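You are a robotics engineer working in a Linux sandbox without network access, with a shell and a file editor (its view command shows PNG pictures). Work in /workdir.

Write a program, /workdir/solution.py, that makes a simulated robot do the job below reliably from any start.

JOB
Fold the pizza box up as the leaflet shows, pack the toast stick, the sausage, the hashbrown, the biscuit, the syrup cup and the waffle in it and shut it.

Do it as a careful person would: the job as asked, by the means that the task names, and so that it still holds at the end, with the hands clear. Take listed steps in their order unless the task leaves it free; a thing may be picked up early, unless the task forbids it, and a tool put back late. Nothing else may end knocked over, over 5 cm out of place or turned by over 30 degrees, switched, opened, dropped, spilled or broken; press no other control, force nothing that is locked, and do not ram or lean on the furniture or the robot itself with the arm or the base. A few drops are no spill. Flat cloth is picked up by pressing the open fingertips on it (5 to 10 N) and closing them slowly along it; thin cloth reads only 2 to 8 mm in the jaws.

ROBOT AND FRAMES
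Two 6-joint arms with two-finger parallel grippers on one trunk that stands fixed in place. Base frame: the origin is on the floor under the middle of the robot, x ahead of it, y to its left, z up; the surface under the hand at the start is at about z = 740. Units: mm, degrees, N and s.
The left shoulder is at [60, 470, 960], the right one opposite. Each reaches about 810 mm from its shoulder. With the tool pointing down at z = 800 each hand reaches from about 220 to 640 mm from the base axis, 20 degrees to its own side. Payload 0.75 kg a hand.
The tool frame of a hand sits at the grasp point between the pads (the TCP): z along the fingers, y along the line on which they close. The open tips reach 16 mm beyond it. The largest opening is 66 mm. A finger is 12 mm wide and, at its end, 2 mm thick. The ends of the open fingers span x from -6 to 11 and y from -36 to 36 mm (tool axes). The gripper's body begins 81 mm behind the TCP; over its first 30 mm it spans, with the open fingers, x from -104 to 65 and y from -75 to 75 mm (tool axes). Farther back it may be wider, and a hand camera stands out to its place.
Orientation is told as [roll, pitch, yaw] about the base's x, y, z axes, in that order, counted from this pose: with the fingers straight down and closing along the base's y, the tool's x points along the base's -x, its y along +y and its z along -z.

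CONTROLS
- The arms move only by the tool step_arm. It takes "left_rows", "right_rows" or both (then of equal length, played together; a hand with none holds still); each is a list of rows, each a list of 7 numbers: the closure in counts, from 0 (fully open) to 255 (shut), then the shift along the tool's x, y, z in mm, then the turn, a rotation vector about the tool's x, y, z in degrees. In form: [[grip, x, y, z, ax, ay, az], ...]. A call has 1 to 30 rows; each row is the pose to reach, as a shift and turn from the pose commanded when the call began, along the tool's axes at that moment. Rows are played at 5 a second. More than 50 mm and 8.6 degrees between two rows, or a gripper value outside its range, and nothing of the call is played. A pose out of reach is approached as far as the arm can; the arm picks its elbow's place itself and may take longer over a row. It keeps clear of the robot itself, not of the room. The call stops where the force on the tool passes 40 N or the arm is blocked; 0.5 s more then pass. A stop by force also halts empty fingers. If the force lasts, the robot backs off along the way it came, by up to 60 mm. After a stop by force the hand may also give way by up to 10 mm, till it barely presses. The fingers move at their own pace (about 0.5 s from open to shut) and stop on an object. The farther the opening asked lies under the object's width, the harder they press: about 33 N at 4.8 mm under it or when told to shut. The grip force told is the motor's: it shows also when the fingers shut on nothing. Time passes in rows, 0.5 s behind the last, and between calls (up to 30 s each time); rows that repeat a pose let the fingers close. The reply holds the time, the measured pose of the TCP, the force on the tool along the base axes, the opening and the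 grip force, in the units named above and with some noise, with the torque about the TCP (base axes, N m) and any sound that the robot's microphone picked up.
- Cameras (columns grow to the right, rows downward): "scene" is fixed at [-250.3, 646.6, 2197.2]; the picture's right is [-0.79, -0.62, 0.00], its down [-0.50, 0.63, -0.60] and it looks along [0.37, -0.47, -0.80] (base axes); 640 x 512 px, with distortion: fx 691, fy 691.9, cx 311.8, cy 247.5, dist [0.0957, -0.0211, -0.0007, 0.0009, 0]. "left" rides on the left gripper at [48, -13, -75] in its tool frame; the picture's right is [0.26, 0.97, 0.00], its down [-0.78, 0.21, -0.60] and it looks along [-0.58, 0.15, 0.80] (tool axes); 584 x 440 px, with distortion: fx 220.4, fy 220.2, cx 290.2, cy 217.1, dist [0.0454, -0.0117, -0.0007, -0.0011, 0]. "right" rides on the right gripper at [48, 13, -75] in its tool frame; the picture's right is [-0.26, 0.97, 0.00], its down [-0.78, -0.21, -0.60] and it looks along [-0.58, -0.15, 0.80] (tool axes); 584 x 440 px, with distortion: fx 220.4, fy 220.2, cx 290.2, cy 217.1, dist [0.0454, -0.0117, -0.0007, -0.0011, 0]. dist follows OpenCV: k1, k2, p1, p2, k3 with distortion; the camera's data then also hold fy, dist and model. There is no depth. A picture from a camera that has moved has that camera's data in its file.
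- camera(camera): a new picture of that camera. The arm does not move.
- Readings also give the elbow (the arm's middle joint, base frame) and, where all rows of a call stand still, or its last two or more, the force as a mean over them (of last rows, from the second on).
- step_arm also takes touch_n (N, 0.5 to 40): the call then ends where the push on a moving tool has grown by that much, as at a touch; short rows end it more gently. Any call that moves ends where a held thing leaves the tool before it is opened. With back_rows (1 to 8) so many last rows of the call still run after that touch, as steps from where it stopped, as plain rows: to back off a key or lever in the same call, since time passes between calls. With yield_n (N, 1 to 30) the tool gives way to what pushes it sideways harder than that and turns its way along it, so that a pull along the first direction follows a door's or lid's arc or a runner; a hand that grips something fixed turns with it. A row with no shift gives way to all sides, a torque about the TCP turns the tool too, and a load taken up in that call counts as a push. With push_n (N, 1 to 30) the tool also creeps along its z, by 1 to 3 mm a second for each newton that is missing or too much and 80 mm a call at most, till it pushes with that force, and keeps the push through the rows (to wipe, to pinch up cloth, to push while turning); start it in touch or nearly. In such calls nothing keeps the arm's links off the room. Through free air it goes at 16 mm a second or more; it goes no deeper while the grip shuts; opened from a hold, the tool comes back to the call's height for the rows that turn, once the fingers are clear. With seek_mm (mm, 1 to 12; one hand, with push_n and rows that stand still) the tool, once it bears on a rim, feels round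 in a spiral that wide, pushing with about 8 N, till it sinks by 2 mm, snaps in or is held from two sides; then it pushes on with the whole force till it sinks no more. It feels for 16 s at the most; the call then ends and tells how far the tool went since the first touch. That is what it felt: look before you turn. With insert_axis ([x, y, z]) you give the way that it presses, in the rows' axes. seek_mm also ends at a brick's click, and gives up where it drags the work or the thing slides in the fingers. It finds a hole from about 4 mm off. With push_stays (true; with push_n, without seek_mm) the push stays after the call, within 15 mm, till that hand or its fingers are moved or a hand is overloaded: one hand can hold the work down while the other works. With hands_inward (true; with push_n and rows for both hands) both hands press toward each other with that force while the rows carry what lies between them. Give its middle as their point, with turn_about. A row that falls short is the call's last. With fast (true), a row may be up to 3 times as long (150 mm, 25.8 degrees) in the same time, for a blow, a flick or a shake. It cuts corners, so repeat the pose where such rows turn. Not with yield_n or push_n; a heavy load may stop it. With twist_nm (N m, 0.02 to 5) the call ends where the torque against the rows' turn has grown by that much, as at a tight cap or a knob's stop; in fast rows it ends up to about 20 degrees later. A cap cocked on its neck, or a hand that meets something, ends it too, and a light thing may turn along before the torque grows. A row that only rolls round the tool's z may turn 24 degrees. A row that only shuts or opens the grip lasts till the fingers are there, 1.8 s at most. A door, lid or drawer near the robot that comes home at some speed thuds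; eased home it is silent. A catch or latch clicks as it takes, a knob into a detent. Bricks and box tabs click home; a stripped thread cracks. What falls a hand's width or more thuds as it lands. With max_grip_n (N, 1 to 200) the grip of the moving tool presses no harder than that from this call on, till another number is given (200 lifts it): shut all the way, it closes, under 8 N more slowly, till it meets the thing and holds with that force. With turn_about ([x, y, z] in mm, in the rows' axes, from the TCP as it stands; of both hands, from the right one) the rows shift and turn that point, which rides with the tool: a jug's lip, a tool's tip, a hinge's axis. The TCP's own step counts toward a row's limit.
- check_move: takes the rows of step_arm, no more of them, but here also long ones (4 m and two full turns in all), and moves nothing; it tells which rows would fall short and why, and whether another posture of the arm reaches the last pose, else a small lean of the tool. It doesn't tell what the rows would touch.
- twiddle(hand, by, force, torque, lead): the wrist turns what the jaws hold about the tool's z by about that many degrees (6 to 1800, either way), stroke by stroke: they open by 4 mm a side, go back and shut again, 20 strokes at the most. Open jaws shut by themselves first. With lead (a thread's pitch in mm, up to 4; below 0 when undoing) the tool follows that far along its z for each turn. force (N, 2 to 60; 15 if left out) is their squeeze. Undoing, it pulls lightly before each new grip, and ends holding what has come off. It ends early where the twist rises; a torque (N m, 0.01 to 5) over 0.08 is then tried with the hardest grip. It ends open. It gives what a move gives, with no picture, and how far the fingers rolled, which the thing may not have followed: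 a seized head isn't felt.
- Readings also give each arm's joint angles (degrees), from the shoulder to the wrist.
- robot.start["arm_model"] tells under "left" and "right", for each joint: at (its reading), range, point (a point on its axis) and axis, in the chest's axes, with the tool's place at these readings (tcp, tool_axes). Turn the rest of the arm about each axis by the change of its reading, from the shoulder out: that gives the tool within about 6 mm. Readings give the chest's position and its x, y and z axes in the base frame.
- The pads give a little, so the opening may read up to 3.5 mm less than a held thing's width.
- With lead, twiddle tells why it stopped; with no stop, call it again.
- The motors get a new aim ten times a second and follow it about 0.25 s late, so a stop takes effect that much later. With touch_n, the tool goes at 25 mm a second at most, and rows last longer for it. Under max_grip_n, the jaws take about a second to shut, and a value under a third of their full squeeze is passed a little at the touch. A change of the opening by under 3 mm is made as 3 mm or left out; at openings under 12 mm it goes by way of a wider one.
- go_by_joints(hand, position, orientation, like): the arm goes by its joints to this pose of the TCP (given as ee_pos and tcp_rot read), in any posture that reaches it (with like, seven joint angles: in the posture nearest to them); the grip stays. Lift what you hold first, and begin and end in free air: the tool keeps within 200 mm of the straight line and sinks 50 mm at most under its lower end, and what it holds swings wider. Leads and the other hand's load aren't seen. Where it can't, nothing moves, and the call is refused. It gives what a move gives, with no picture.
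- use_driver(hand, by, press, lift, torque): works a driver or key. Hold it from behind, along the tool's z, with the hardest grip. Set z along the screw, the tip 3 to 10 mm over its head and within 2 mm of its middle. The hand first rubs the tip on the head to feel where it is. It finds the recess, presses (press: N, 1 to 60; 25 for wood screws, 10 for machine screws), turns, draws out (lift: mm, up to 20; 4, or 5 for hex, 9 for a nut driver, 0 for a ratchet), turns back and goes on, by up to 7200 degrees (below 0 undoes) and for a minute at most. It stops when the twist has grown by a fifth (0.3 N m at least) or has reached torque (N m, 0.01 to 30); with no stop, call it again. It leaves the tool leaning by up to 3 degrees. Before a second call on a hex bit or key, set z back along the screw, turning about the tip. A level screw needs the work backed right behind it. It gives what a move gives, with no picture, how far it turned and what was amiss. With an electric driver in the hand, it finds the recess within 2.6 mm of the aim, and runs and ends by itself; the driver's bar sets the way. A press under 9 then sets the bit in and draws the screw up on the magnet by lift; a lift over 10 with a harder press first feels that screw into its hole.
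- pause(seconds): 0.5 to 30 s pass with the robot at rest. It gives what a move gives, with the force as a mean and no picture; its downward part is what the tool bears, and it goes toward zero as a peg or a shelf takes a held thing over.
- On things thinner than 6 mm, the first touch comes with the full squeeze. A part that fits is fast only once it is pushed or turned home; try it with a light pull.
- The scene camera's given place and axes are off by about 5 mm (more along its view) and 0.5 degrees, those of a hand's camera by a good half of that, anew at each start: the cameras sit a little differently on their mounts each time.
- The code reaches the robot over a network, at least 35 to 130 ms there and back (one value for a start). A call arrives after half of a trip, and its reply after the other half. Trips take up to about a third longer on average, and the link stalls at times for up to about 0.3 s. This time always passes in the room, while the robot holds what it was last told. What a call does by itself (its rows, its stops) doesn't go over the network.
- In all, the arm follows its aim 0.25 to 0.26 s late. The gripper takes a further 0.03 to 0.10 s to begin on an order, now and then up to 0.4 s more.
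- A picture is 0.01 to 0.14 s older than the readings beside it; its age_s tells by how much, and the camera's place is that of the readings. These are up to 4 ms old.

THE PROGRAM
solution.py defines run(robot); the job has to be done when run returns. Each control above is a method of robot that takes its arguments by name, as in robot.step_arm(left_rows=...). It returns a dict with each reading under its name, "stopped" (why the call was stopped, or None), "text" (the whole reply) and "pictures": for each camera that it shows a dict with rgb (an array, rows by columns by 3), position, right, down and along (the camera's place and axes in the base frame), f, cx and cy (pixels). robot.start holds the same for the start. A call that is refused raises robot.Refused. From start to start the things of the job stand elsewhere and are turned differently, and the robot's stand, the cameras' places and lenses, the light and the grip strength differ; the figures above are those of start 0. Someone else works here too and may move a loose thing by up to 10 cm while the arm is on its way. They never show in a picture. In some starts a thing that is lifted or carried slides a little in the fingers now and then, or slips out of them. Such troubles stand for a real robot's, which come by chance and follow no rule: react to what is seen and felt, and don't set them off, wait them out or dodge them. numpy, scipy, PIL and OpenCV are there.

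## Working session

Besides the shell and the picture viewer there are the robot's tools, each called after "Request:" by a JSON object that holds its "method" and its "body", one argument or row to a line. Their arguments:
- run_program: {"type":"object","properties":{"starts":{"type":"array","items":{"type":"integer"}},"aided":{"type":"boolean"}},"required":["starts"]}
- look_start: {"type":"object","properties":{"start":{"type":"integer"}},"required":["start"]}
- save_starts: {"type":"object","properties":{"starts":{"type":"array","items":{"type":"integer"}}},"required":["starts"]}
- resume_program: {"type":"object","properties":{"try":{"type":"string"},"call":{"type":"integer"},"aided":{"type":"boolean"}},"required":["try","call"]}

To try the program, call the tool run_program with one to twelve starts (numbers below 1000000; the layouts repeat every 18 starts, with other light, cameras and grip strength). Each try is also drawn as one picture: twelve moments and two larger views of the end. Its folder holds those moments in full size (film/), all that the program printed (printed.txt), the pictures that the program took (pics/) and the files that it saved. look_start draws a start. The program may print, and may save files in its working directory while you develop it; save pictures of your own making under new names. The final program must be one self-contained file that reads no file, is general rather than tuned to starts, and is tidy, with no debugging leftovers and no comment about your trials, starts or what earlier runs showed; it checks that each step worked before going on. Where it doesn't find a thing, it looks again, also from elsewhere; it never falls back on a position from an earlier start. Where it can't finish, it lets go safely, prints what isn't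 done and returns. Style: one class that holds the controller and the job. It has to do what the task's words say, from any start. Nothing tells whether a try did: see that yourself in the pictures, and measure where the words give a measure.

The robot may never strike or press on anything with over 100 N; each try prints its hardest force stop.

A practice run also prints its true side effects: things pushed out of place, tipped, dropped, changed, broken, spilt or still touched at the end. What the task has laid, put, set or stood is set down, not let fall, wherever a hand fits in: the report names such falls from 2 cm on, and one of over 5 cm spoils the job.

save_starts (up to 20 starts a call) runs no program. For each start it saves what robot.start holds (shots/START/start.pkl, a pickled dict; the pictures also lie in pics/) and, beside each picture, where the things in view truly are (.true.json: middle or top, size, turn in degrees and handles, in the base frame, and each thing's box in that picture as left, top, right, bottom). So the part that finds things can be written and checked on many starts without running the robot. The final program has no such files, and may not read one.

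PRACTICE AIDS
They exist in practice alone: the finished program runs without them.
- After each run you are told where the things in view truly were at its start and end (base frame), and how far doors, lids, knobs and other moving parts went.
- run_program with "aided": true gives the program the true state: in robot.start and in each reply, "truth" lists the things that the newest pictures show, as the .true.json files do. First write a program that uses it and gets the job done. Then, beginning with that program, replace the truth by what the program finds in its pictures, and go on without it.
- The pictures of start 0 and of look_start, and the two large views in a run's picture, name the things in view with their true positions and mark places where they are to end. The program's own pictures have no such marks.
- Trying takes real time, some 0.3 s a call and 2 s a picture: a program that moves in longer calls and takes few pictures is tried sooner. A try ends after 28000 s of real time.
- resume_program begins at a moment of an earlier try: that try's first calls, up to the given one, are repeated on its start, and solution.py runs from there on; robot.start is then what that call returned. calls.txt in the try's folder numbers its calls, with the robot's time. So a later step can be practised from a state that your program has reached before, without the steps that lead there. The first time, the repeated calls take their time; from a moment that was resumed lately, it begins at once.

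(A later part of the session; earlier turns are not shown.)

```bash
cd /workdir; cat src/a_head.py src/b_motion.py
```

```text
"""Folds a flat pizza box blank, packs six foods into it and shuts it.

Units are mm, degrees and N. A hand's pose is that of its tip: the middle of the line
between the two fingertips. The box frame lies on the table under the middle of the box's
floor, with y toward the front wall, x toward the far side wall and z up.
"""
import re
from collections import namedtuple
from functools import partial
from itertools import product

import cv2
import numpy as np
from scipy.ndimage import map_coordinates
from scipy.spatial.transform import Rotation

X, Y, Z = np.eye(3)
HANDS = ("left", "right")
TABLE = 740.0

# The arms.
SHOULDER = {"left": np.array([60.0, 470.0, 960.0]), "right": np.array([60.0, -470.0, 960.0])}
MIRROR = {"left": np.array([-1, 1, 1, -1, 1, -1]), "right": np.ones(6)}
UPPER_ARM, FOREARM, HAND_LENGTH = np.array([60.0, 0.0, 300.0]), 300.0, 199.7
JOINT_LOW = np.array([-172, -100, 24, -172, -102, -172])
JOINT_HIGH = np.array([172, 67, 174, 172, 122, 172])
STIFFNESS = np.array([1.4, 5.0, 5.3, 1.4, 2.5, 0.25])  # N m per degree
TIP = np.array([3.0, 0.0, 16.0])
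DOWN = np.diag([-1.0, 1.0, -1.0])
OPEN = 66.0
TIP_THICKNESS, TIP_WIDTH = 2.3, 10.0
PIN = 15.0  # the force that pins the card to the table
STEEPEST = 46.0  # how far the hand leans with a fingertip on the table

PARKED = {"left": np.array([290.0, 470.0, 1000.0]), "right": np.array([190.0, -700.0, 1060.0])}
BEAM = 200.0  # no part of a hand may come nearer to the robot's frame than this x

# The map of the table.
MAP_CORNER, MAP_SIZE, MAP_STEP = np.array([0.0, -1100.0]), (1000, 1800), 5.0

# The blank: for each panel its parent, a point and the axis of its crease, and its outline.
CARD = 3.0


def mirrored(half):
    return half + [(-x, y) for x, y in half[::-1]]


def blank_panels():
    panels = {
        "floor": (None, (0, 0), X, mirrored([(96.5, 101.5), (96.5, -101.5)])),
        "front": ("floor", (0, 101.5), X, mirrored([(97.8, 154.6), (97.8, 101.5)])),
        "top": ("front", (0, 154.6), X, mirrored([(92.5, 161.4), (96.5, 154.6)])),
        "inner": ("top", (0, 161.4), X, mirrored(
            [(36, 211.5), (37.5, 214.3), (68.5, 214.3), (70, 211.5), (92.5, 211.5), (92.5, 161.4)])),
        "back": ("floor", (0, -101.5), -X, mirrored([(96.5, -101.5), (96.5, -157.2)])),
        "lid": ("back", (0, -157.2), -X, mirrored([(92, -157.2), (92, -346)])),
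        "flap": ("lid", (0, -346), -X, mirrored([(87, -346), (75, -391)])),
    }
    for name, s in (("far", 1), ("near", -1)):
        parts = {
            name: ("floor", (96.5, 0), -s * Y, [(96.5, 98), (149.7, 98), (149.7, -98), (96.5, -98)]),
            name + " front ear": (name, (0, 98), X, [
                (99.7, 98), (99.7, 157), (138, 157), (148, 137.5), (148, 98)]),
            name + " back ear": (name, (0, -98), -X, [
                (148, -98), (148, -140), (138, -160.3), (99.7, -160.3), (99.7, -98)]),
            name + " wing": ("lid", (92, 0), -s * Y, [
                (92, -162), (104, -166), (120, -181.5), (136, -208), (136, -323), (92, -340.5)]),
        }
        for part, (parent, (x, y), axis, outline) in parts.items():
            panels[part] = (parent, (s * x, y), axis, [(s * a, b) for a, b in outline][::s])
    return panels


PANELS = blank_panels()
SIDES = {"near": -1, "far": 1}
CREASES = [name for name in PANELS if name != "floor"]
SLOTS = [[(s * 35, 97.6), (s * 35, 92), (s * 71, 92), (s * 71, 97.6)][::s] for s in (1, -1)]

FLAT = 8.0  # a panel under this angle has no gap for a fingertip
HOLD = 15.0  # how long a crease is held bent so that it sets
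# Panels that are stood up: length, wanted angle, least angle, and how far they are bent over for that.
STANDING = {"near": (53.2, 84, 76, 156), "far": (53.2, 84, 76, 156), "wing": (44, 85, 78, 155),
            "flap": (45, 92, 88, 165), "inner": (53.5, 75, 58, 150)}

# Where each quantity sits in the estimator's state.
JOINTS = {"left": slice(0, 6), "right": slice(6, 12)}
MOUNT = {"left": slice(12, 15), "right": slice(15, 18)}
SCENE, BOX, WOBBLE = slice(18, 24), slice(24, 27), slice(27, 33)
FOLD = {name: 33 + i for i, name in enumerate(CREASES)}
STATE_SIZE = 33 + len(CREASES)


Crease = namedtuple("Crease", "origin out sense tilt lean")
Fit = namedtuple("Fit", "state covariance right wrong")  # with the numbers of edge points that fit and that lie on wood


class Failed(Exception):
    """A step of the job could not be done."""


def vec(*values):
    return np.array(values, float)


def unit(v):
    return v / (np.linalg.norm(v, axis=-1, keepdims=True) + 1e-12)


def turn(rotvec):
    """The rotation matrix of a rotation vector in degrees."""
    return cv2.Rodrigues(np.radians(np.asarray(rotvec, float)))[0]


def turn_of(matrix):
    return Rotation.from_matrix(matrix).as_rotvec(degrees=True)


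def from_rpy(rpy):
    return Rotation.from_euler("xyz", rpy, degrees=True).as_matrix() @ DOWN


def to_rpy(matrix):
    return Rotation.from_matrix(matrix @ DOWN).as_euler("xyz", degrees=True)


def wrap(angle, period=360.0):
    return (angle + period / 2) % period - period / 2


def excess(value):
    return np.maximum(value, 0)


def lasting(angle, held=0.0):
    """The angle to which a crease springs back once it was bent that far for so many seconds."""
    return (0.66 - 0.1 * np.exp(-held / 8)) * (angle - 13.4)


def links(hand, q):
    """The elbow, the wrist, the tip, the tool's axes and the six joint axes."""
    q = q * MIRROR[hand]
    base = turn(Z * q[0])
    fore = base @ turn(Y * (q[1] + q[2]))
    rolled = fore @ turn(Z * q[3])
    tool = rolled @ turn(Y * q[4]) @ turn(Z * q[5])
    elbow = SHOULDER[hand] + base @ turn(Y * q[1]) @ UPPER_ARM
    wrist = elbow + fore[:, 2] * FOREARM
    axes = np.array([Z, base[:, 1], base[:, 1], fore[:, 2], rolled[:, 1], tool[:, 2]])
    return elbow, wrist, wrist + tool @ (TIP + Z * HAND_LENGTH), tool, axes * MIRROR[hand][:, None]


def forward(hand, q):
    return links(hand, q)[2:4]


def inverse(hand, tip, tool, like=None):
    """Joint angles for a pose, the wrist's nearest to `like`; None beyond the arm's reach."""
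    wrist = tip - tool @ (TIP + Z * HAND_LENGTH) - SHOULDER[hand]
    upper = np.linalg.norm(UPPER_ARM)
    cosine = (wrist @ wrist - upper ** 2 - FOREARM ** 2) / (2 * upper * FOREARM)
    if abs(cosine) > 1:
        return None
    bend = np.arccos(cosine)
    lean = (np.arctan2(np.hypot(*wrist[:2]), wrist[2])
            - np.arctan2(FOREARM * np.sin(bend), upper + FOREARM * cosine))
    crook = np.arctan2(UPPER_ARM[0], UPPER_ARM[2])
    arm = np.degrees([np.arctan2(wrist[1], wrist[0]), lean - crook, bend + crook])
    m = (turn(Z * arm[0]) @ turn(Y * (arm[1] + arm[2]))).T @ tool
    roll, pitch, spin = np.degrees([np.arctan2(m[1, 2], m[0, 2]), np.arccos(np.clip(m[2, 2], -1, 1)),
                                    np.arctan2(m[2, 1], -m[2, 0])])
    ways = [np.r_[arm, roll, pitch, spin] * MIRROR[hand],
            np.r_[arm, wrap(roll + 180), -pitch, wrap(spin + 180)] * MIRROR[hand]]
    if like is None:
        return min(ways, key=lambda q: abs(q[3]))
    return min(ways, key=lambda q: np.abs(q - like)[3:].sum())


def pixels(picture, points):
    """Where points, given in the camera's axes, lie in its picture."""
    depth = np.maximum(points[..., 2], 1e-3)
    x, y = points[..., 0] / depth, points[..., 1] / depth
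    r = np.minimum(x * x + y * y, 4)
    k1, k2, p1, p2, k3 = picture["dist"]
    gain = 1 + r * (k1 + r * (k2 + r * k3))
    return np.stack([picture["f"] * (x * gain + 2 * p1 * x * y + p2 * (r + 2 * x * x)) + picture["cx"],
                     picture["fy"] * (y * gain + p1 * (r + 2 * y * y) + 2 * p2 * x * y) + picture["cy"]], -1)


def in_view(points):
    return np.hypot(points[..., 0], points[..., 1]) < 1.9 * points[..., 2]


def camera_axes(picture):
    return np.array([picture["right"], picture["down"], picture["along"]], float).T


def sample(image, where):
    return map_coordinates(image, [where[..., 1], where[..., 0]], order=1, mode="nearest")


def depth_map(mask):
    """How far inside a mask of the table each place lies; below zero outside it."""
    inner, outer = (cv2.distanceTransform(np.uint8(m), cv2.DIST_L2, 5) for m in (mask, ~mask))
    return (inner - outer) * MAP_STEP


def on_map(image, places):
    return sample(image, ((places[..., :2] - MAP_CORNER) / MAP_STEP)[..., ::-1])


def family(name):
    """A panel and all that hang on it."""
    return [name] + [other for child in CREASES if PANELS[child][0] == name for other in family(child)]


def panel_poses(state):
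    """For each panel, the rotation and shift from the flat blank to the base frame."""
    x, y, yaw = state[BOX]
    poses = {"floor": (turn(Z * yaw), vec(x, y, TABLE))}
    for name in CREASES:
        parent, (px, py), axis, _ = PANELS[name]
        rotation, shift = poses[parent]
        pivot = vec(px, py, CARD / 2)
        folded = rotation @ turn(axis * state[FOLD[name]])
        poses[name] = (folded, shift + rotation @ pivot - folded @ pivot)
    return poses


def cut_edges():
    """Points along the blank's cut edges: panel, place, direction and outward normal."""
    names, places, ways = [], [], []
    outlines = [(name, PANELS[name][3]) for name in PANELS] + [("floor", slot) for slot in SLOTS]
    for name, outline in outlines:
        for a, b in zip(outline, outline[1:] + outline[:1]):
            a, b = vec(*a, 0), vec(*b, 0)
            length = np.linalg.norm(b - a)
            if length < 9:
                continue
            way = (b - a) / length
            for s in np.linspace(3, length - 3, int(length / 5) + 1):
                beyond = a + way * s + np.cross(Z, way) * 1.0
                joined = any(cv2.pointPolygonTest(np.float32(other[3]), tuple(beyond[:2]), False) >= 0
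                             for key, other in PANELS.items() if key != name)
                if not joined:
                    names.append(name)
                    places.append(a + way * s)
                    ways.append(way)
    return np.array(names), np.array(places), np.array(ways), np.cross(Z, ways)


EDGE_PANEL, EDGE_PLACE, EDGE_WAY, EDGE_OUT = cut_edges()


class PizzaBoxJob:
    """The arms' controller, the estimator of arms and box, and the job."""

    def __init__(self, robot):
        self.robot = robot
        self.reading = robot.start
        self.state = np.zeros(STATE_SIZE)
        spread = np.full(STATE_SIZE, 1e-3)
        for hand in HANDS:
            spread[JOINTS[hand]] = [0.7, 0.6, 0.6, 2.2, 2.2, 2.5]
            spread[MOUNT[hand]] = 0.35
        spread[SCENE] = [6, 6, 8, 0.5, 0.5, 0.5]
        self.covariance = np.diag(spread ** 2)
        self.camera_shift = {hand: np.zeros(3) for hand in HANDS}
        self.command = {}
        self.aim = {}
        self.trend = {hand: np.zeros(6) for hand in HANDS}
        self.trim = {hand: np.zeros(6) for hand in HANDS}
        self.effort = {hand: np.zeros(6) for hand in HANDS}
        self.width = {hand: OPEN for hand in HANDS}
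        self.force = {hand: np.zeros(3) for hand in HANDS}
        self.load = {hand: np.zeros(3) for hand in HANDS}
        self.squeeze = 200.0
        self.carrying = False
        self.room = self.support = None

    # ------------------------------------------------------------------ the arms

    def call(self, control, **arguments):
        reply = getattr(self.robot, control)(**arguments)
        if "left_ee_pos" in reply:
            self.reading = reply
        return reply

    def read_pose(self, hand):
        tool = from_rpy(self.reading[hand + "_tcp_rot"])
        return vec(*self.reading[hand + "_ee_pos"]) + tool @ TIP, tool

    def read_joints(self, hand):
        rough = np.delete(vec(*self.reading[hand + "_joint angles"]), 2)
        fine = inverse(hand, *self.read_pose(hand), like=rough)
        return rough if fine is None else fine

    def joints(self, hand):
        """The true joint angles, as far as they are known."""
        return self.read_joints(hand) + self.state[JOINTS[hand]]

    def pose(self, hand):
        return forward(hand, self.joints(hand))

    def leeway(self, hand, q):
        """How far each joint is from its limits; below zero for a pose that is out of reach."""
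        if q is None:
            return -np.ones(6)
        read = q - self.state[JOINTS[hand]]
        return np.minimum(read - JOINT_LOW, JOINT_HIGH - read)

    def reaches(self, hand, tip, tool, margin=4.0):
        return self.leeway(hand, inverse(hand, tip, tool)).min() > margin

    def order(self, hand, tip, tool):
        """Commands a pose outright; rows count from the commanded pose, which a stop leaves unknown."""
        self.command[hand] = tip, tool
        self.call("go_by_joints", hand=hand, position=list(map(float, tip - tool @ TIP)),
                  orientation=list(map(float, to_rpy(tool))))

    def anchor(self, hand):
        self.aim[hand], self.force[hand], self.effort[hand] = self.joints(hand), np.zeros(3), np.zeros(6)
        self.order(hand, *self.read_pose(hand))

    def motor_pose(self, hand, q, force, trend):
        """The pose to command so that the soft joints, moving with that trend, are at q and exert the force."""
        elbow, wrist, tip, _, axes = links(hand, q)
        reach = np.hypot(*(wrist - SHOULDER[hand])[:2])
        sag = vec(0, 0.0024 * reach, 0.37, 0, 0, 0)
        friction = vec(0.15, 0.15 + 0.0014 * reach, 0.48, 0.2, 0.27, 0.17)
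        pivots = np.array([SHOULDER[hand]] * 2 + [elbow] + [wrist] * 3)
        torque = np.cross(axes, tip - pivots) @ force / 1000
        lead = friction * trend - sag + torque / STIFFNESS + self.trim[hand] + self.effort[hand]
        return forward(hand, q - self.state[JOINTS[hand]] + lead)

    def play(self, tracks, trend=None):
        """Plays, for each hand, a list of (joint angles, opening, force), one entry a row.

        The lead that overcomes the joints' friction is taken back at the end: a joint that rests has none.
        """
        count = max(len(track) for track in tracks.values()) + 2
        poses = {}
        for hand, track in tracks.items():
            poses[hand] = []
            for k, (q, width, force) in enumerate(track + track[-1:] * (count - len(track))):
                if k < len(track):
                    self.trend[hand] = np.clip((q - self.aim[hand]) / 0.04, -1, 1) if trend is None else trend
                self.aim[hand], self.width[hand], self.force[hand] = q, width, force
                poses[hand].append((*self.motor_pose(hand, q, force, self.trend[hand] * (k <= len(track))), width))
        rows = [{hand: poses[hand][i] for hand in tracks} for i in range(count)]
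        while rows:
            batch, last = [], self.command
            while rows and len(batch) < 30:
                now = rows[0]
                parts = 1 + int(max(max(np.linalg.norm(now[h][0] - last[h][0]) / 47,
                                        np.linalg.norm(turn_of(last[h][1].T @ now[h][1])) / 8.4) for h in tracks))
                last = {h: (*self.between(last[h], now[h], 1 / parts), now[h][2]) for h in tracks}
                if any(np.linalg.norm(turn_of(self.command[h][1].T @ last[h][1])) > 150 for h in tracks):
                    break
                batch.append(last)
                rows = rows[parts == 1:]
            rows = batch[self.send(batch):] + rows

    def send(self, batch):
        """Sends one call's rows; tells how many of them were played."""
        arguments = {}
        for hand in batch[0]:
            tip, tool = self.command[hand]
            arguments[hand + "_rows"] = [
                [float(np.clip(255 * (1 - width / OPEN), 0, 255)),
                 *map(float, (p - r @ TIP - tip + tool @ TIP) @ tool), *map(float, turn_of(tool.T @ r))]
                for p, r, width in (row[hand] for row in batch)]
        reply = self.call("step_arm", max_grip_n=self.squeeze, **arguments)
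        stop = reply["stopped"] or ""
        if "left the tool" in stop and not self.carrying:
            played = int(re.search(r"row (\d+)", stop).group(1))
            for hand, (tip, tool, _) in batch[played - 1].items():
                self.order(hand, tip, tool)
            return played
        if stop or "out of reach" in reply["text"]:
            for hand in batch[0]:
                self.anchor(hand)
            raise Failed("the arm stopped short: " + (stop or "out of reach"))
        for hand in batch[0]:
            self.command[hand] = batch[-1][hand][:2]
        return len(batch)

    @staticmethod
    def between(a, b, share):
        return a[0] + (b[0] - a[0]) * share, a[1] @ turn(turn_of(a[1].T @ b[1]) * share)

    def track(self, hand, waypoints, speed, start=None, least=1):
        """Rows along straight lines through waypoints: (tip, tool[, opening[, force]])."""
        q, width, force = start or (self.aim[hand], self.width[hand], self.force[hand])
        here = forward(hand, q)
        rows = []
        for tip, tool, *rest in waypoints:
            new_width = rest[0] if rest and rest[0] is not None else width
            new_force = rest[1] if len(rest) > 1 else np.zeros(3)
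            count = max(least, int(np.ceil(max(np.linalg.norm(tip - here[0]) / speed,
                                               np.linalg.norm(turn_of(here[1].T @ tool)) / 7.5))))
            for k in range(1, count + 1):
                q = inverse(hand, *self.between(here, (tip, tool), k / count), like=q)
                if self.leeway(hand, q).min() < 0:
                    raise Failed(f"the {hand} hand can't reach {np.round(tip)}")
                rows.append((q, width + (new_width - width) * k / count, force + (new_force - force) * k / count))
            here, width, force = (tip, tool), new_width, new_force
        return rows

    def move(self, hand, *waypoints, speed=35.0):
        self.play({hand: self.track(hand, waypoints, speed)})

    def settle(self, hand, tolerance=1.2, tries=4):
        """In free air, trims the command till the tip rests where it was aimed."""
        for _ in range(tries):
            if np.linalg.norm(self.pose(hand)[0] - forward(hand, self.aim[hand])[0]) < tolerance:
                break
            error = self.aim[hand] - self.joints(hand)
            away = np.abs(error) > [0.05, 0.07, 0.08, 0.2, 0.15, 0.3]
            onward = away & (np.sign(error) * self.trend[hand] > 0.9)
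            self.trim[hand] += np.clip(error, -1, 1) * np.where(onward, 0.9, 0.4 * away)
            self.play({hand: [(self.aim[hand], self.width[hand], self.force[hand])]}, np.sign(error) * away)

    def strive(self, hand):
        """Under a load, asks more of the joints that have given way; tells how far off the tip is."""
        limit = vec(3.5, 1.5, 1.2, 1.5, 1.0, 2.0)
        self.effort[hand] = np.clip(self.effort[hand] + 0.9 * (self.aim[hand] - self.joints(hand)), -limit, limit)
        return np.linalg.norm(self.pose(hand)[0] - forward(hand, self.aim[hand])[0])

    def grip(self, hand, width, rows=1):
        self.play({hand: [(self.aim[hand], width, self.force[hand])] * rows})

    def strain(self, hand, poses):
        """How awkward a series of poses is for the arm: near limits, stretched, or with the wrist straight."""
        q, cost = None, 0.0
        for tip, tool, *_ in poses:
            q = inverse(hand, tip, tool, like=q)
            room = self.leeway(hand, q)
            if room.min() < 4:
                return np.inf
            cost = max(cost, np.maximum(20 - room, 0).sum() + 2 * max(20 - abs(q[4]), 0))
        return cost + abs(inverse(hand, *poses[0][:2])[5] - self.aim[hand][5]) / 60

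    def travel(self, hand, tip, tool, width=None, height=TABLE + 110):
        """Goes up to a height, over by the joints, and straight down to a pose."""
        here, axes = forward(hand, self.aim[hand])
        self.effort[hand] = np.zeros(6)
        width = self.width[hand] if width is None else width
        rows = self.track(hand, [(here + Z * max(height - here[2], 0), axes)], 45) if here[2] < height - 5 else []
        start, opening = (rows[-1][0] if rows else self.aim[hand]), self.width[hand]
        above = tip + Z * max(height - tip[2], 0)
        goal = inverse(hand, above, tool)
        if self.leeway(hand, goal).min() < 0:
            raise Failed(f"the {hand} hand can't reach {np.round(tip)}")
        way = [forward(hand, start + (goal - start) * k / 20) for k in range(21)]
        count = 1 + int(20 * max(max(np.linalg.norm(b[0] - a[0]) / 42, np.linalg.norm(turn_of(a[1].T @ b[1])) / 7.5)
                                 for a, b in zip(way, way[1:])))
        q = start
        for k in range(1, count + 1):
            q = start + (goal - start) * k / count
            place, axes = forward(hand, q)
            lifted = inverse(hand, place + Z * max(min(height, above[2]) - place[2], 0), axes, like=q)
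            rows.append((q if lifted is None else lifted, opening + (width - opening) * k / count, np.zeros(3)))
        self.play({hand: rows + self.track(hand, [(tip, tool, width)], 30, start=rows[-1])})

    def regulate(self, hand, force, most=9.0):
        """Trims what is asked of the joints toward that force on the world; tells how much push is missing."""
        miss = vec(*self.reading[hand + "_contact_force"]) + force
        miss[:2] -= np.clip(miss[:2], -1.5, 1.5)
        self.force[hand] = self.force[hand] + np.maximum(miss * [0.5, 0.5, 0.8], [-99, -99, -most])
        return -miss[2]

    def bear(self, hand, waypoints, force, speed=7.0, rows=14):
        """Goes through waypoints while the fingertips bear on the card, in the end with that force."""
        track = self.track(hand, waypoints, speed)
        rise = (force - self.load[hand]) / len(track)
        for k in range(0, len(track), rows):
            part = track[k:k + rows]
            self.play({hand: [(q, width, self.force[hand] + rise * (i + 1)) for i, (q, width, _) in enumerate(part)]})
            self.load[hand] = self.load[hand] + rise * len(part)
            self.regulate(hand, self.load[hand], 5.0)

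    def press(self, hand, pose, push):
        """Comes down to a pose and presses till the force is there."""
        self.load[hand] = -Z * push
        track = self.track(hand, [pose], 6)
        self.play({hand: track + [(*track[-1][:2], -Z * push * share) for share in (0, 0.5, 1)]})
        for _ in range(6):
            if abs(self.regulate(hand, -Z * push)) < 3.5:
                return
            self.grip(hand, self.width[hand])
        raise Failed(f"the {hand} hand finds nothing to press on")
```

```bash
cd /workdir; cat src/c_wplace.py src/d_fold.py src/x_job.py
```

```text
    # ------------------------------------------------------------------ finding the box and moving it

    def look(self, camera="right"):
        self.observe(self.shoot(camera))

    def angle(self, name):
        """A fold's angle, the inner wall's with that of the wall's top; 0 while it is in doubt."""
        share = np.isin(np.arange(STATE_SIZE), [FOLD[name], FOLD["top" if name == "inner" else name]]) * 1.0
        return share @ self.state * (share @ self.covariance @ share < 7 ** 2)

    def disturb(self, name, angle):
        """Notes that a panel is being worked on, and should end at about that angle."""
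        self.state[FOLD[name]] = angle
        self.forget(FOLD[name], 15)
        if name == "inner":
            self.state[[FOLD["top"], FOLD[name]]] = angle / 2
        self.forget(BOX, [8, 8, 3])
        for other in CREASES:
            self.forget(FOLD[other], 3 * (self.state[FOLD[other]] > 20) * (name in family(other)))

    def park(self, hand):
        self.travel(hand, PARKED[hand], DOWN, OPEN)

    def view(self, point, heading):
        """Brings the right hand near a point of the box's frame, with its camera turned about that way."""
        tip = self.at(*point)
        radial = (tip - SHOULDER["right"]) * [1, 1, 0]
        tip += X * excess(BEAM + 115 - tip[0]) - unit(radial) * excess(np.linalg.norm(radial) - 520)
        tools = (turn(Z * (self.state[BOX][2] + heading + extra)) @ DOWN for extra in (0, 20, -20, 40, -40))
        tool = next((tool for tool in tools if self.reaches("right", tip, tool, 6)), DOWN)
        self.travel("right", tip, tool, OPEN)

    def relocate(self):
        """Finds the box anew: from above, then over a wider range, then with the scene camera."""
        for camera, spread in (("right", [12, 12, 4]), ("right", [60, 60, 14]), ("scene", [60, 60, 14])):
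            if camera == "scene":
                self.park("right")
            else:
                self.view((10, -80, 210), 0)
            self.forget(BOX, spread)
            try:
                return self.look(camera)
            except Failed:
                continue
        raise Failed("the box can't be found")

    def best_place(self, costs):
        """Among poses of the box, the one at which one of these ways of doing a step costs least.

        A cost is a function of `spot`, which tells where a point of the box lies in each pose.
        Returns the pose, the side wall by which to move the box there, and the best way's index.
        """
        walls = [side for side in SIDES if self.angle(side) > 66]
        steps = np.arange(-20, 21) * 12.0
        moves = np.stack(np.meshgrid(steps, steps, np.arange(-10, 11) * 6.0 if walls else [0.0]), -1).reshape(-1, 3)
        moving = moves.any(1)

        def spot(x, y, share=1.0):
            poses = self.state[BOX] + moves * share
            cos, sin = np.cos(np.radians(poses[:, 2])), np.sin(np.radians(poses[:, 2]))
            return poses[:, :2] + np.stack([cos * x - sin * y, sin * x + cos * y], -1)

        front = max(self.local(self.edge_points(self.state, EDGE_PLACE))[:, 1].max(), 104) + 2
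        rim = np.concatenate([np.linspace(a, b, 8) for s in (1, -1) for a, b in (
            ((0, front), (s * 95, front)), ((s * 95, front), (s * 150, min(front - 45, 150))),
            ((s * 150, min(front - 45, 150)), (s * 150, -100)), ((s * 150, -100), (s * 136, -325)),
            ((s * 136, -325), (s * 40, -395)))])
        room, *midway = (np.min([on_map(self.room, spot(*point, share)) for point in rim], 0)
                         for share in (1, 0.35, 0.7))
        tightest = np.min([room, *midway], 0)
        total = (3 * moving * excess(18 - room) + 30 * excess(min(room[~moving][0] - 3, 8) - tightest)
                 + 3 * excess(60 - np.minimum(*(on_map(self.support, spot(0, y)) for y in (0, -160))))
                 + excess(110 - np.min([spot(*point)[:, 0] for point in rim[::4]], 0))
                 + 16 * moving + 0.04 * np.linalg.norm(moves * [1, 1, 3], axis=1))
        handles = np.array([self.upright_cost(spot(SIDES[side] * 99, -30), 90) + self.upright_cost(
            spot(SIDES[side] * 99, -30, 0), 90) for side in walls] or [0 * total])
        ways = np.array([cost(spot) for cost in costs])
        total += handles.min(0) * moving + ways.min(0)
        best = total.argmin()
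        self.log("place", moves[best], round(total[best]), round(ways[:, best].min()), "now", round(total[~moving][0]), "room", round(room[best]))
        return self.state[BOX] + moves[best], walls and walls[handles[:, best].argmin()], ways[:, best].argmin()

    @staticmethod
    def upright_cost(places, span):
        """The cost of working at these places with the right hand upright, when it is that wide."""
        reach = np.linalg.norm(places - SHOULDER["right"][:2], axis=-1)
        return 2 * (excess(BEAM + span - places[:, 0]) + excess(reach - 555) + excess(250 - reach))

    def crease_cost(self, name, along, spot):
        """The cost of raising a panel there. The arm is stiffest across its own plane, and a push
        within that plane changes the force on the pin."""
        _, point, axis, _ = PANELS[name]
        origin, axis, out = point + np.abs(axis[:2]) * along, axis[:2], np.cross(Z, axis)[:2]
        radial = spot(*origin) - SHOULDER["right"][:2]
        reach = np.linalg.norm(radial, axis=1)
        cosine = np.clip((radial * (spot(*origin + out) - spot(*origin))).sum(1) / reach, -1, 1)
        angle = np.degrees(np.arccos(cosine))
        margin = np.minimum(
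            np.interp(angle, [0, 15, 30, 45, 105, 120, 135, 180], [450, 490, 525, 535, 500, 450, 410, 395]) - reach,
            reach - np.interp(angle, [0, 30, 60, 120, 180], [320, 260, 220, 230, 300]))
        nearest = np.min([spot(*origin + out * a + axis * b)[:, 0] for a, b in (
            (105, 30), (105, -30), (25, 110), (25, -110), (-150, 60), (-150, -60))], 0)
        return (22000 * np.abs(cosine) / reach + 2 * excess(20 - margin) + 2 * excess(BEAM + 5 - nearest)
                + 3 * excess(20 - on_map(self.support, spot(*origin + out * 60))))

    def make_room(self, *costs):
        """Slides the box to where one of these ways of doing a step is easiest; tells which."""
        for count in range(4):
            goal, wall, way = self.best_place(costs)
            if count == 3 or np.array_equal(goal, self.state[BOX]):
                return way
            if wall:
                self.shift(wall, goal)
            else:
                self.drag(goal)
            self.relocate()

    def drag(self, goal):
        """Presses both fingertips on the middle of the flat blank and slides it to a place."""
        way = vec(*(goal - self.state[BOX])[:2], 0)
        start, tool = self.at(0, -85, CARD), self.tool(-Z, Y)
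        self.travel("right", start + Z * 10, tool, OPEN)
        self.press("right", (start, tool, OPEN), 7)
        before = self.pose("right")[0]
        self.bear("right", [(start + way * 1.15, tool, OPEN)], unit(way) * 2.5 - Z * 7, speed=8, rows=7)
        self.state[BOX][:2] += 0.87 * (self.pose("right")[0] - before)[:2]
        self.move("right", (self.pose("right")[0] + Z * 10, tool), speed=5)

    def shift(self, side, goal):
        """Takes a side wall between the fingers and slides the box to a pose."""
        start = self.state[BOX].copy()

        def pose(place, height, sense, width):
            axes = turn(Z * place[2])
            return (vec(*place[:2], TABLE + height) + axes @ vec(SIDES[side] * 99, -30, 0),
                    axes @ turn(Z * 90 * sense) @ DOWN, width)

        sense = min((1, -1), key=lambda sense: self.strain("right", [pose(p, 28, sense, 0) for p in (start, goal)]))
        self.travel("right", *pose(start, 28, sense, 50))
        self.squeeze = 200.0
        self.grip("right", 0, rows=2)
        if not 0.8 < self.opening() < 5:
            self.disturb(side, 60)
            raise Failed("the side wall isn't between the fingers")
        before = self.pose("right")
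        count = 1 + int(abs(goal[2] - start[2]) / 4)
        self.move("right", *[pose(start + (goal - start) * k / count, 29, sense, 0) for k in range(1, count + 1)],
                  speed=16)
        after = self.pose("right")
        yaw = turn_of(after[1] @ before[1].T)[2]
        self.state[BOX] = [*(after[0] + turn(Z * yaw) @ (self.at(0, 0, 0) - before[0]))[:2], start[2] + yaw]
        self.grip("right", 50, rows=2)

    # ------------------------------------------------------------------ folding

    def opening(self, hand="right"):
        return self.reading[hand + "_width"]

    def fingertips(self, hand, sense):
        """Where the pinning fingertip and the working one are."""
        tip, tool = self.pose(hand)
        half = tool[:, 1] * sense * self.opening(hand) / 2
        return tip - half, tip + half

    @staticmethod
    def spanning(pinning, working, down, sense):
        """The pose and opening with the fingertips at two points and the fingers about along `down`."""
        across = unit(working - pinning)
        along = unit(down - across * (down @ across))
        return ((pinning + working) / 2, np.array([np.cross(across * sense, along), across * sense, along]).T,
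                np.linalg.norm(working - pinning))

    def crease(self, name, along):
        """A crease that lies on the table, with the hand's easiest way of standing astride it."""
        parent, (x, y), axis, _ = PANELS[name]
        y -= 3.4 * (name == "inner")
        origin, out = self.at(*vec(x, y, 0) + np.abs(axis) * along), self.way(*np.cross(Z, axis))
        tilts = (0, 10, -10, 18, -18) if self.angle(name) > FLAT else (0,)
        aside = np.cross(Z, out) * 19 * (name in ("inner", "flap"))  # centres the gripper's body between the walls
        options = [Crease(origin + aside * sense, out, sense, tilt, lean)
                   for sense in (1, -1) for tilt in tilts for lean in (STEEPEST, 36, 24)]
        return min(options, key=lambda crease: abs(crease.tilt) / 3 - 4 * crease.lean + self.strain(
            "right", [self.astride(crease, 5, CARD, lean, 50) for lean in np.linspace(-5, crease.lean, 7)]))

    @staticmethod
    def astride(crease, inset, height, lean, width):
        """The pose with one fingertip that far inside a crease and that high, the other outside it."""
        lean = turn(np.cross(crease.out, Z) * lean)
        across, along = lean @ crease.out, lean @ turn(crease.out * crease.tilt) @ -Z
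        side = np.cross(across * crease.sense, along)
        lift = TIP_THICKNESS * max(across[2], 0) + TIP_WIDTH / 2 * abs(side[2])
        return (crease.origin - crease.out * inset + Z * (height + lift) + across * width / 2,
                np.array([side, across * crease.sense, along]).T, width)

    def inset(self, crease):
        """How far inside the crease the pinning fingertip is."""
        return (crease.origin - self.fingertips("right", crease.sense)[0]) @ crease.out

    def pin(self, crease, inset):
        """Feels for the table with one fingertip and pins the card with the other; returns the lean at
        which the first just clears the table."""
        low = OPEN * np.sin(np.radians(5))
        self.press("right", self.astride(crease, inset, low, -5, OPEN), 12)
        table = self.fingertips("right", crease.sense)[1][2]
        self.bear("right", [self.astride(crease, inset, CARD, lean, OPEN) for lean in (-2.6, 0)], -Z * PIN)
        card = self.fingertips("right", crease.sense)[0][2]
        self.tell(f"table {table - TABLE:.2f} card {card - table:.2f}")
        return np.degrees((table + 0.6 - card) / (OPEN - 4))

    def pinned(self, crease, inset, steps, push=PIN, pull=0.0, tighter=0.0, speed=7.0):
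        """With one fingertip pressed on the card, goes through these leans and openings. A pull inward
        takes the squeeze off that fingertip, so that it doesn't slide."""
        self.bear("right", [(*self.astride(crease, inset, CARD, lean, width)[:2], width - tighter)
                            for lean, width in steps], -Z * push - crease.out * pull, speed)

    def follow(self, crease, inset):
        """The crease where it lies now that the card has gone along with the pinning fingertip."""
        shift = (self.fingertips("right", crease.sense)[0] + crease.out * inset - crease.origin) * [1, 1, 0]
        self.state[BOX][:2] += (crease.out * (shift @ crease.out))[:2]
        self.force["right"][:2] = self.load["right"][:2]
        return crease._replace(origin=crease.origin + shift)

    def pinch(self, crease, inset, lean, span, length):
        """Shuts the jaws from that span on; tells whether they stop at the panel's edge. A steep
        panel doesn't stop them: it rises along the outer finger."""
        while span > inset + 0.35 * length:
            self.pinned(crease, inset, [(lean, span - 5 * (lean > 20))] * 2, PIN + 2, pull=2, tighter=10, speed=60)
            self.tell(f"pinch {span:.1f} inset {self.inset(crease):.1f}")
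            if self.opening() > span - 8:
                return True
            span = self.opening() - 1
        return False

    def roll(self, crease, inset, leans, length):
        """The outer fingertip, which holds the panel's edge, lifts it as the hand rolls over the pinning one."""
        held = self.opening()
        angle = np.arccos(min((held - inset) / length, 1))
        ahead = angle + np.arcsin(inset / length * np.sin(np.radians(leans)))
        spans = held + length * (np.cos(ahead) - np.cos(angle)) - inset * (1 - np.cos(np.radians(leans)))
        self.pinned(crease, inset, zip(leans, spans), PIN + 2, pull=2, tighter=10, speed=60)
        self.peek(f"rolled {leans[-1]:.0f} {spans[-1]:.1f} inset {self.inset(crease):.1f}")

    def raise_panel(self, name, crease, length):
        """Takes a low panel's edge with one fingertip and rolls it up; one that gets steep is shut farther."""
        angle = self.angle(name)
        inset, level = min(OPEN - 4 - length * np.cos(np.radians(angle)), 16), -1.5
        self.move("right", self.astride(crease, inset, 12, level if angle > FLAT else -5, OPEN), speed=15)
        self.settle("right")
        if angle > FLAT:
            self.press("right", self.astride(crease, inset, CARD, level, OPEN), PIN)
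        else:
            level = self.pin(crease, inset)
        inset = self.inset(crease)
        self.disturb(name, min(angle + 24, 60))
        self.squeeze = 8.5
        lean, steep = level, True
        if self.pinch(crease, inset, level, inset + length * np.cos(np.radians(angle)), length):
            held, lean = self.opening(), crease.lean
            start = [level + 1, level + 3]
            if angle <= FLAT:  # the fingertip holds best at the very foot of the edge
                self.pinned(crease, inset, [(level - 0.7, held), (level - 1.2, held)], tighter=3, pull=2, speed=60)
                self.tell("seated %.2f" % np.subtract(*self.fingertips("right", crease.sense))[2])
                start = np.linspace(level - 0.8, 1, 6)
            self.roll(crease, inset, np.r_[start, np.linspace(3.5, lean, 12)], length)
            steep = angle > 15 and not self.pinch(crease, inset, lean, self.opening() - 1, length)
        if steep and angle > 15:
            self.squeeze = 12.0
            self.pinned(crease, inset, [(max(lean, 20), inset + 6), (crease.lean, 0.67 * inset + 2)], 12,
                        tighter=6, speed=4)
            self.peek("leant")
            self.pinned(crease, inset, [(crease.lean * 0.65, inset + 12), (0, inset + 32)], 8, speed=7)
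        else:
            self.pinned(crease, inset, [(max(lean - 5, level), (self.opening() + OPEN) / 2),
                                        (max(lean - 12, level), OPEN), (level, OPEN)], 11, speed=60)
        return self.follow(crease, inset)

    @staticmethod
    def reaching(inset, angle):
        """The lean and opening that put the outer fingertip on a panel that stands at that angle."""
        a, radius = np.radians(angle), 0.7 * inset
        out = inset + TIP_THICKNESS + radius * np.cos(a) + CARD / 2 * np.sin(a)
        up = radius * np.sin(a) - CARD / 2 * (1 + np.cos(a))
        return np.degrees(np.arctan2(up, out)), np.hypot(out, up) - TIP_THICKNESS

    def flatten(self, name, crease, length, last):
        """Pins the card as far inside a raised panel as the jaws span, and holds the panel bent over to an angle."""
        inset = min(length + 4, OPEN - length * np.cos(np.radians(self.angle(name))) - 6)
        self.move("right", self.astride(crease, inset, 60, -1, OPEN), self.astride(crease, inset, 8, -1, OPEN), speed=15)
        self.settle("right")
        self.press("right", self.astride(crease, inset, CARD, -1, OPEN), PIN)
        inset = self.inset(crease)
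        self.disturb(name, lasting(last, HOLD))
        sweep = [self.reaching(inset, angle) for angle in np.linspace(85, last, 7)]
        self.squeeze = 15.0
        self.pinned(crease, inset, sweep, PIN + 3, speed=6)
        self.peek(f"swept {last:.0f} inset {inset:.1f} {self.inset(crease):.1f}")
        self.call("pause", seconds=HOLD)
        self.pinned(crease, inset, sweep[-2::-1] + [(0, OPEN)], 8, speed=6)
        return self.follow(crease, inset)

    def stand_up(self, name, along):
        """Raises a flat panel and bends it over so far that it springs back to about upright."""
        length, wanted, least, last = STANDING[name.split()[-1]]
        for count in range(9):
            inset = 18 + 32 * (self.state[FOLD[name]] > 45)
            self.travel("right", *self.astride(self.crease(name, along), inset, 62, 0, OPEN),
                        height=TABLE + (62 if count else 110))
            self.look()
            angle, crease = self.angle(name), self.crease(name, along)
            self.log("crease", name, along, crease.sense, crease.tilt, crease.lean, round(angle))
            if angle >= least:
                return
            if angle < 45:
                crease = self.raise_panel(name, crease, length)
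            else:
                last = min(last + (wanted - angle) / 0.65 * (angle > 72), 178)
                crease = self.flatten(name, crease, length, last)
            inset, width = self.inset(crease), self.width["right"]
            self.move("right", self.astride(crease, inset, 8, 0, width),
                      self.astride(crease, inset + (OPEN - width) / 2, 14, 0, OPEN), speed=15)
        raise Failed(f"the {name} panel doesn't stand")

    def retreat(self, hand):
        """Stops pressing, lets go, turns the hand upright over its lower fingertip and lifts it clear."""
        self.squeeze = 200.0
        tip, tool = self.pose(hand)
        self.aim[hand], self.effort[hand], self.width[hand] = self.joints(hand), np.zeros(6), self.opening(hand)
        half = tool[:, 1] * np.copysign(0.5, tool[2, 1])
        lower, wide = tip - half * self.opening(hand) + Z * 4, np.clip(self.opening(hand) + 15, 30, OPEN)
        upright = turn(unit(np.cross(tool[:, 2], -Z)) * max(np.degrees(np.arccos(-tool[2, 2])) - 8, 0))
        if not self.reaches(hand, tip + Z * 95, upright @ tool, 2):
            upright = np.eye(3)
        self.move(hand, (tip + Z, tool), (tip + Z * 2.5, tool), (tip + Z * 4, tool), (lower + half * wide, tool, wide),
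                  speed=4)
        tip = lower + upright @ half * wide
        self.move(hand, (tip, upright @ tool), (tip + Z * excess(TABLE + 95 - tip[2]), upright @ tool), speed=20)

    def attempt(self, step, *arguments, tries=6):
        """Does a step; where it goes wrong, lets go, finds the box anew and tries again."""
        for count in range(tries):
            try:
                if count:
                    self.relocate()
                return step(*arguments)
            except Failed as trouble:
                self.log("RETRY", step.__name__, trouble)
                for hand in HANDS:
                    if self.pose(hand)[0][2] < TABLE + 65:
                        self.retreat(hand)
                if count == tries - 1:
                    raise

    def fold_all(self, fold, cost, ways):
        """Folds some panels, the easiest first; a way is a panel's name and where to work on it."""
        tried = dict.fromkeys(ways, 0)

        def fold_easiest():
            left = list(tried)
            way = left[self.make_room(*[lambda spot, way=way: cost(*way, spot) + 8 * tried[way] for way in left])]
            tried[way] += 1
            fold(*way)
            return way[0]

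        while tried:
            done = self.attempt(fold_easiest)
            tried = {way: count for way, count in tried.items() if way[0] != done}
            self.mark(done.replace(" ", "_"))

    def ear_cost(self, name, corner, spot):
        return self.upright_cost(spot(corner[0] * 76, corner[1] * 66), 140)

    def fold_ear(self, name, corner):
        """One fingertip pins the floor near the corner while the hand turns and shuts the ear against it."""
        s, e = corner

        def pose(heading, width, sense, height=0.0, slant=0.0):
            across = self.way(-s * np.sin(np.radians(heading)), e * np.cos(np.radians(heading)), 0.05)
            pinning = self.at(s * 76, e * 66, CARD + height)
            return self.spanning(pinning, pinning + unit(across) * width, self.way(-s * slant, 0, -1), sense)

        sweep = ((-27, 60), (-8, 53), (14, 35), (33, 18), (52, CARD + 2))
        sense = min((1, -1), key=lambda sense: self.strain(
            "right", [pose(heading, width, sense) for heading, width in ((-58, OPEN),) + sweep]))
        self.travel("right", *pose(-58, OPEN, sense, 62))
        self.look()
        self.move("right", pose(-58, OPEN, sense, 60))
        self.settle("right")
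        self.move("right", pose(-58, OPEN, sense, 8), speed=14)
        self.tell("beside ear")
        self.press("right", pose(-58, OPEN, sense), 15)
        self.tell("pinned")
        self.disturb(name, 74)
        self.hook("ear")
        self.squeeze = 20.0
        self.bear("right", [pose(heading, width, sense) for heading, width in sweep[:3]], -Z * 15)
        self.peek("ear half")
        self.bear("right", [pose(heading, width, sense) for heading, width in sweep[3:]], -Z * 15)
        self.peek("ear over")
        self.bear("right", [pose(45, 30, sense), pose(40, OPEN, sense)], -Z * 12, speed=9)
        self.peek("ear free")
        self.hook("ear end")
        self.move("right", pose(40, OPEN, sense, 10), pose(40, OPEN, sense, 70), speed=25)
        self.view((-s * 10, e * 55, 70), np.degrees(np.arctan2(e * 0.4, s)))
        self.look()
        if self.angle(name) < 55:
            raise Failed(f"the {name} isn't folded in")

    # ------------------------------------------------------------------ the job

    def get_ready(self):
        """Clears the view, finds the blank and maps the table; then learns how the right hand and its camera sit."""
        first = dict(self.reading["pictures"]["scene"], name="scene")
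        for hand in HANDS:
            self.anchor(hand)
        self.play({hand: self.track(hand, [(PARKED[hand], DOWN)], 45) for hand in HANDS})
        picture = self.shoot("scene")
        self.find_blank(picture)
        self.observe(picture)
        self.map_table([picture, first])
        pictures = []
        for (x, y, z), along, yaw in (((-20, -300, 130), (0, 0, -1), 10), ((-20, -200, 130), (0, -0.3, -1), 80),
                                      ((-50, -60, 130), (0.3, 0, -1), 0), ((0, -60, 130), (0, 0.3, -1), -70),
                                      ((-90, -120, 70), (0, 0, -1), 90)):
            tip = self.at(x, y, z)
            self.travel("right", tip + X * excess(BEAM + 110 - tip[0]), self.tool(along, turn(Z * yaw) @ Y), height=0)
            pictures.append(self.shoot("right"))
        self.sight_fingers(pictures)
        for picture in pictures:
            self.observe(picture)
        self.mark("cal")

    def fold_sides(self):
        self.fold_all(self.stand_up, self.crease_cost, [(side, along) for side in SIDES for along in (-60, 0, 65)])

    def bend_inner_wall(self):
        self.fold_all(self.stand_up, self.crease_cost, [("inner", 0)])

    def fold_ears(self):
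        self.fold_all(self.fold_ear, self.ear_cost, [
            (f"{side} {end} ear", (s, e)) for side, s in SIDES.items() for end, e in (("front", 1), ("back", -1))])

    def fold_wings(self):
        self.fold_all(self.stand_up, self.crease_cost,
                      [(side + " wing", along) for side in SIDES for along in (-225, -265, -305)])
        self.fold_all(self.stand_up, self.crease_cost, [("flap", 0)])
```

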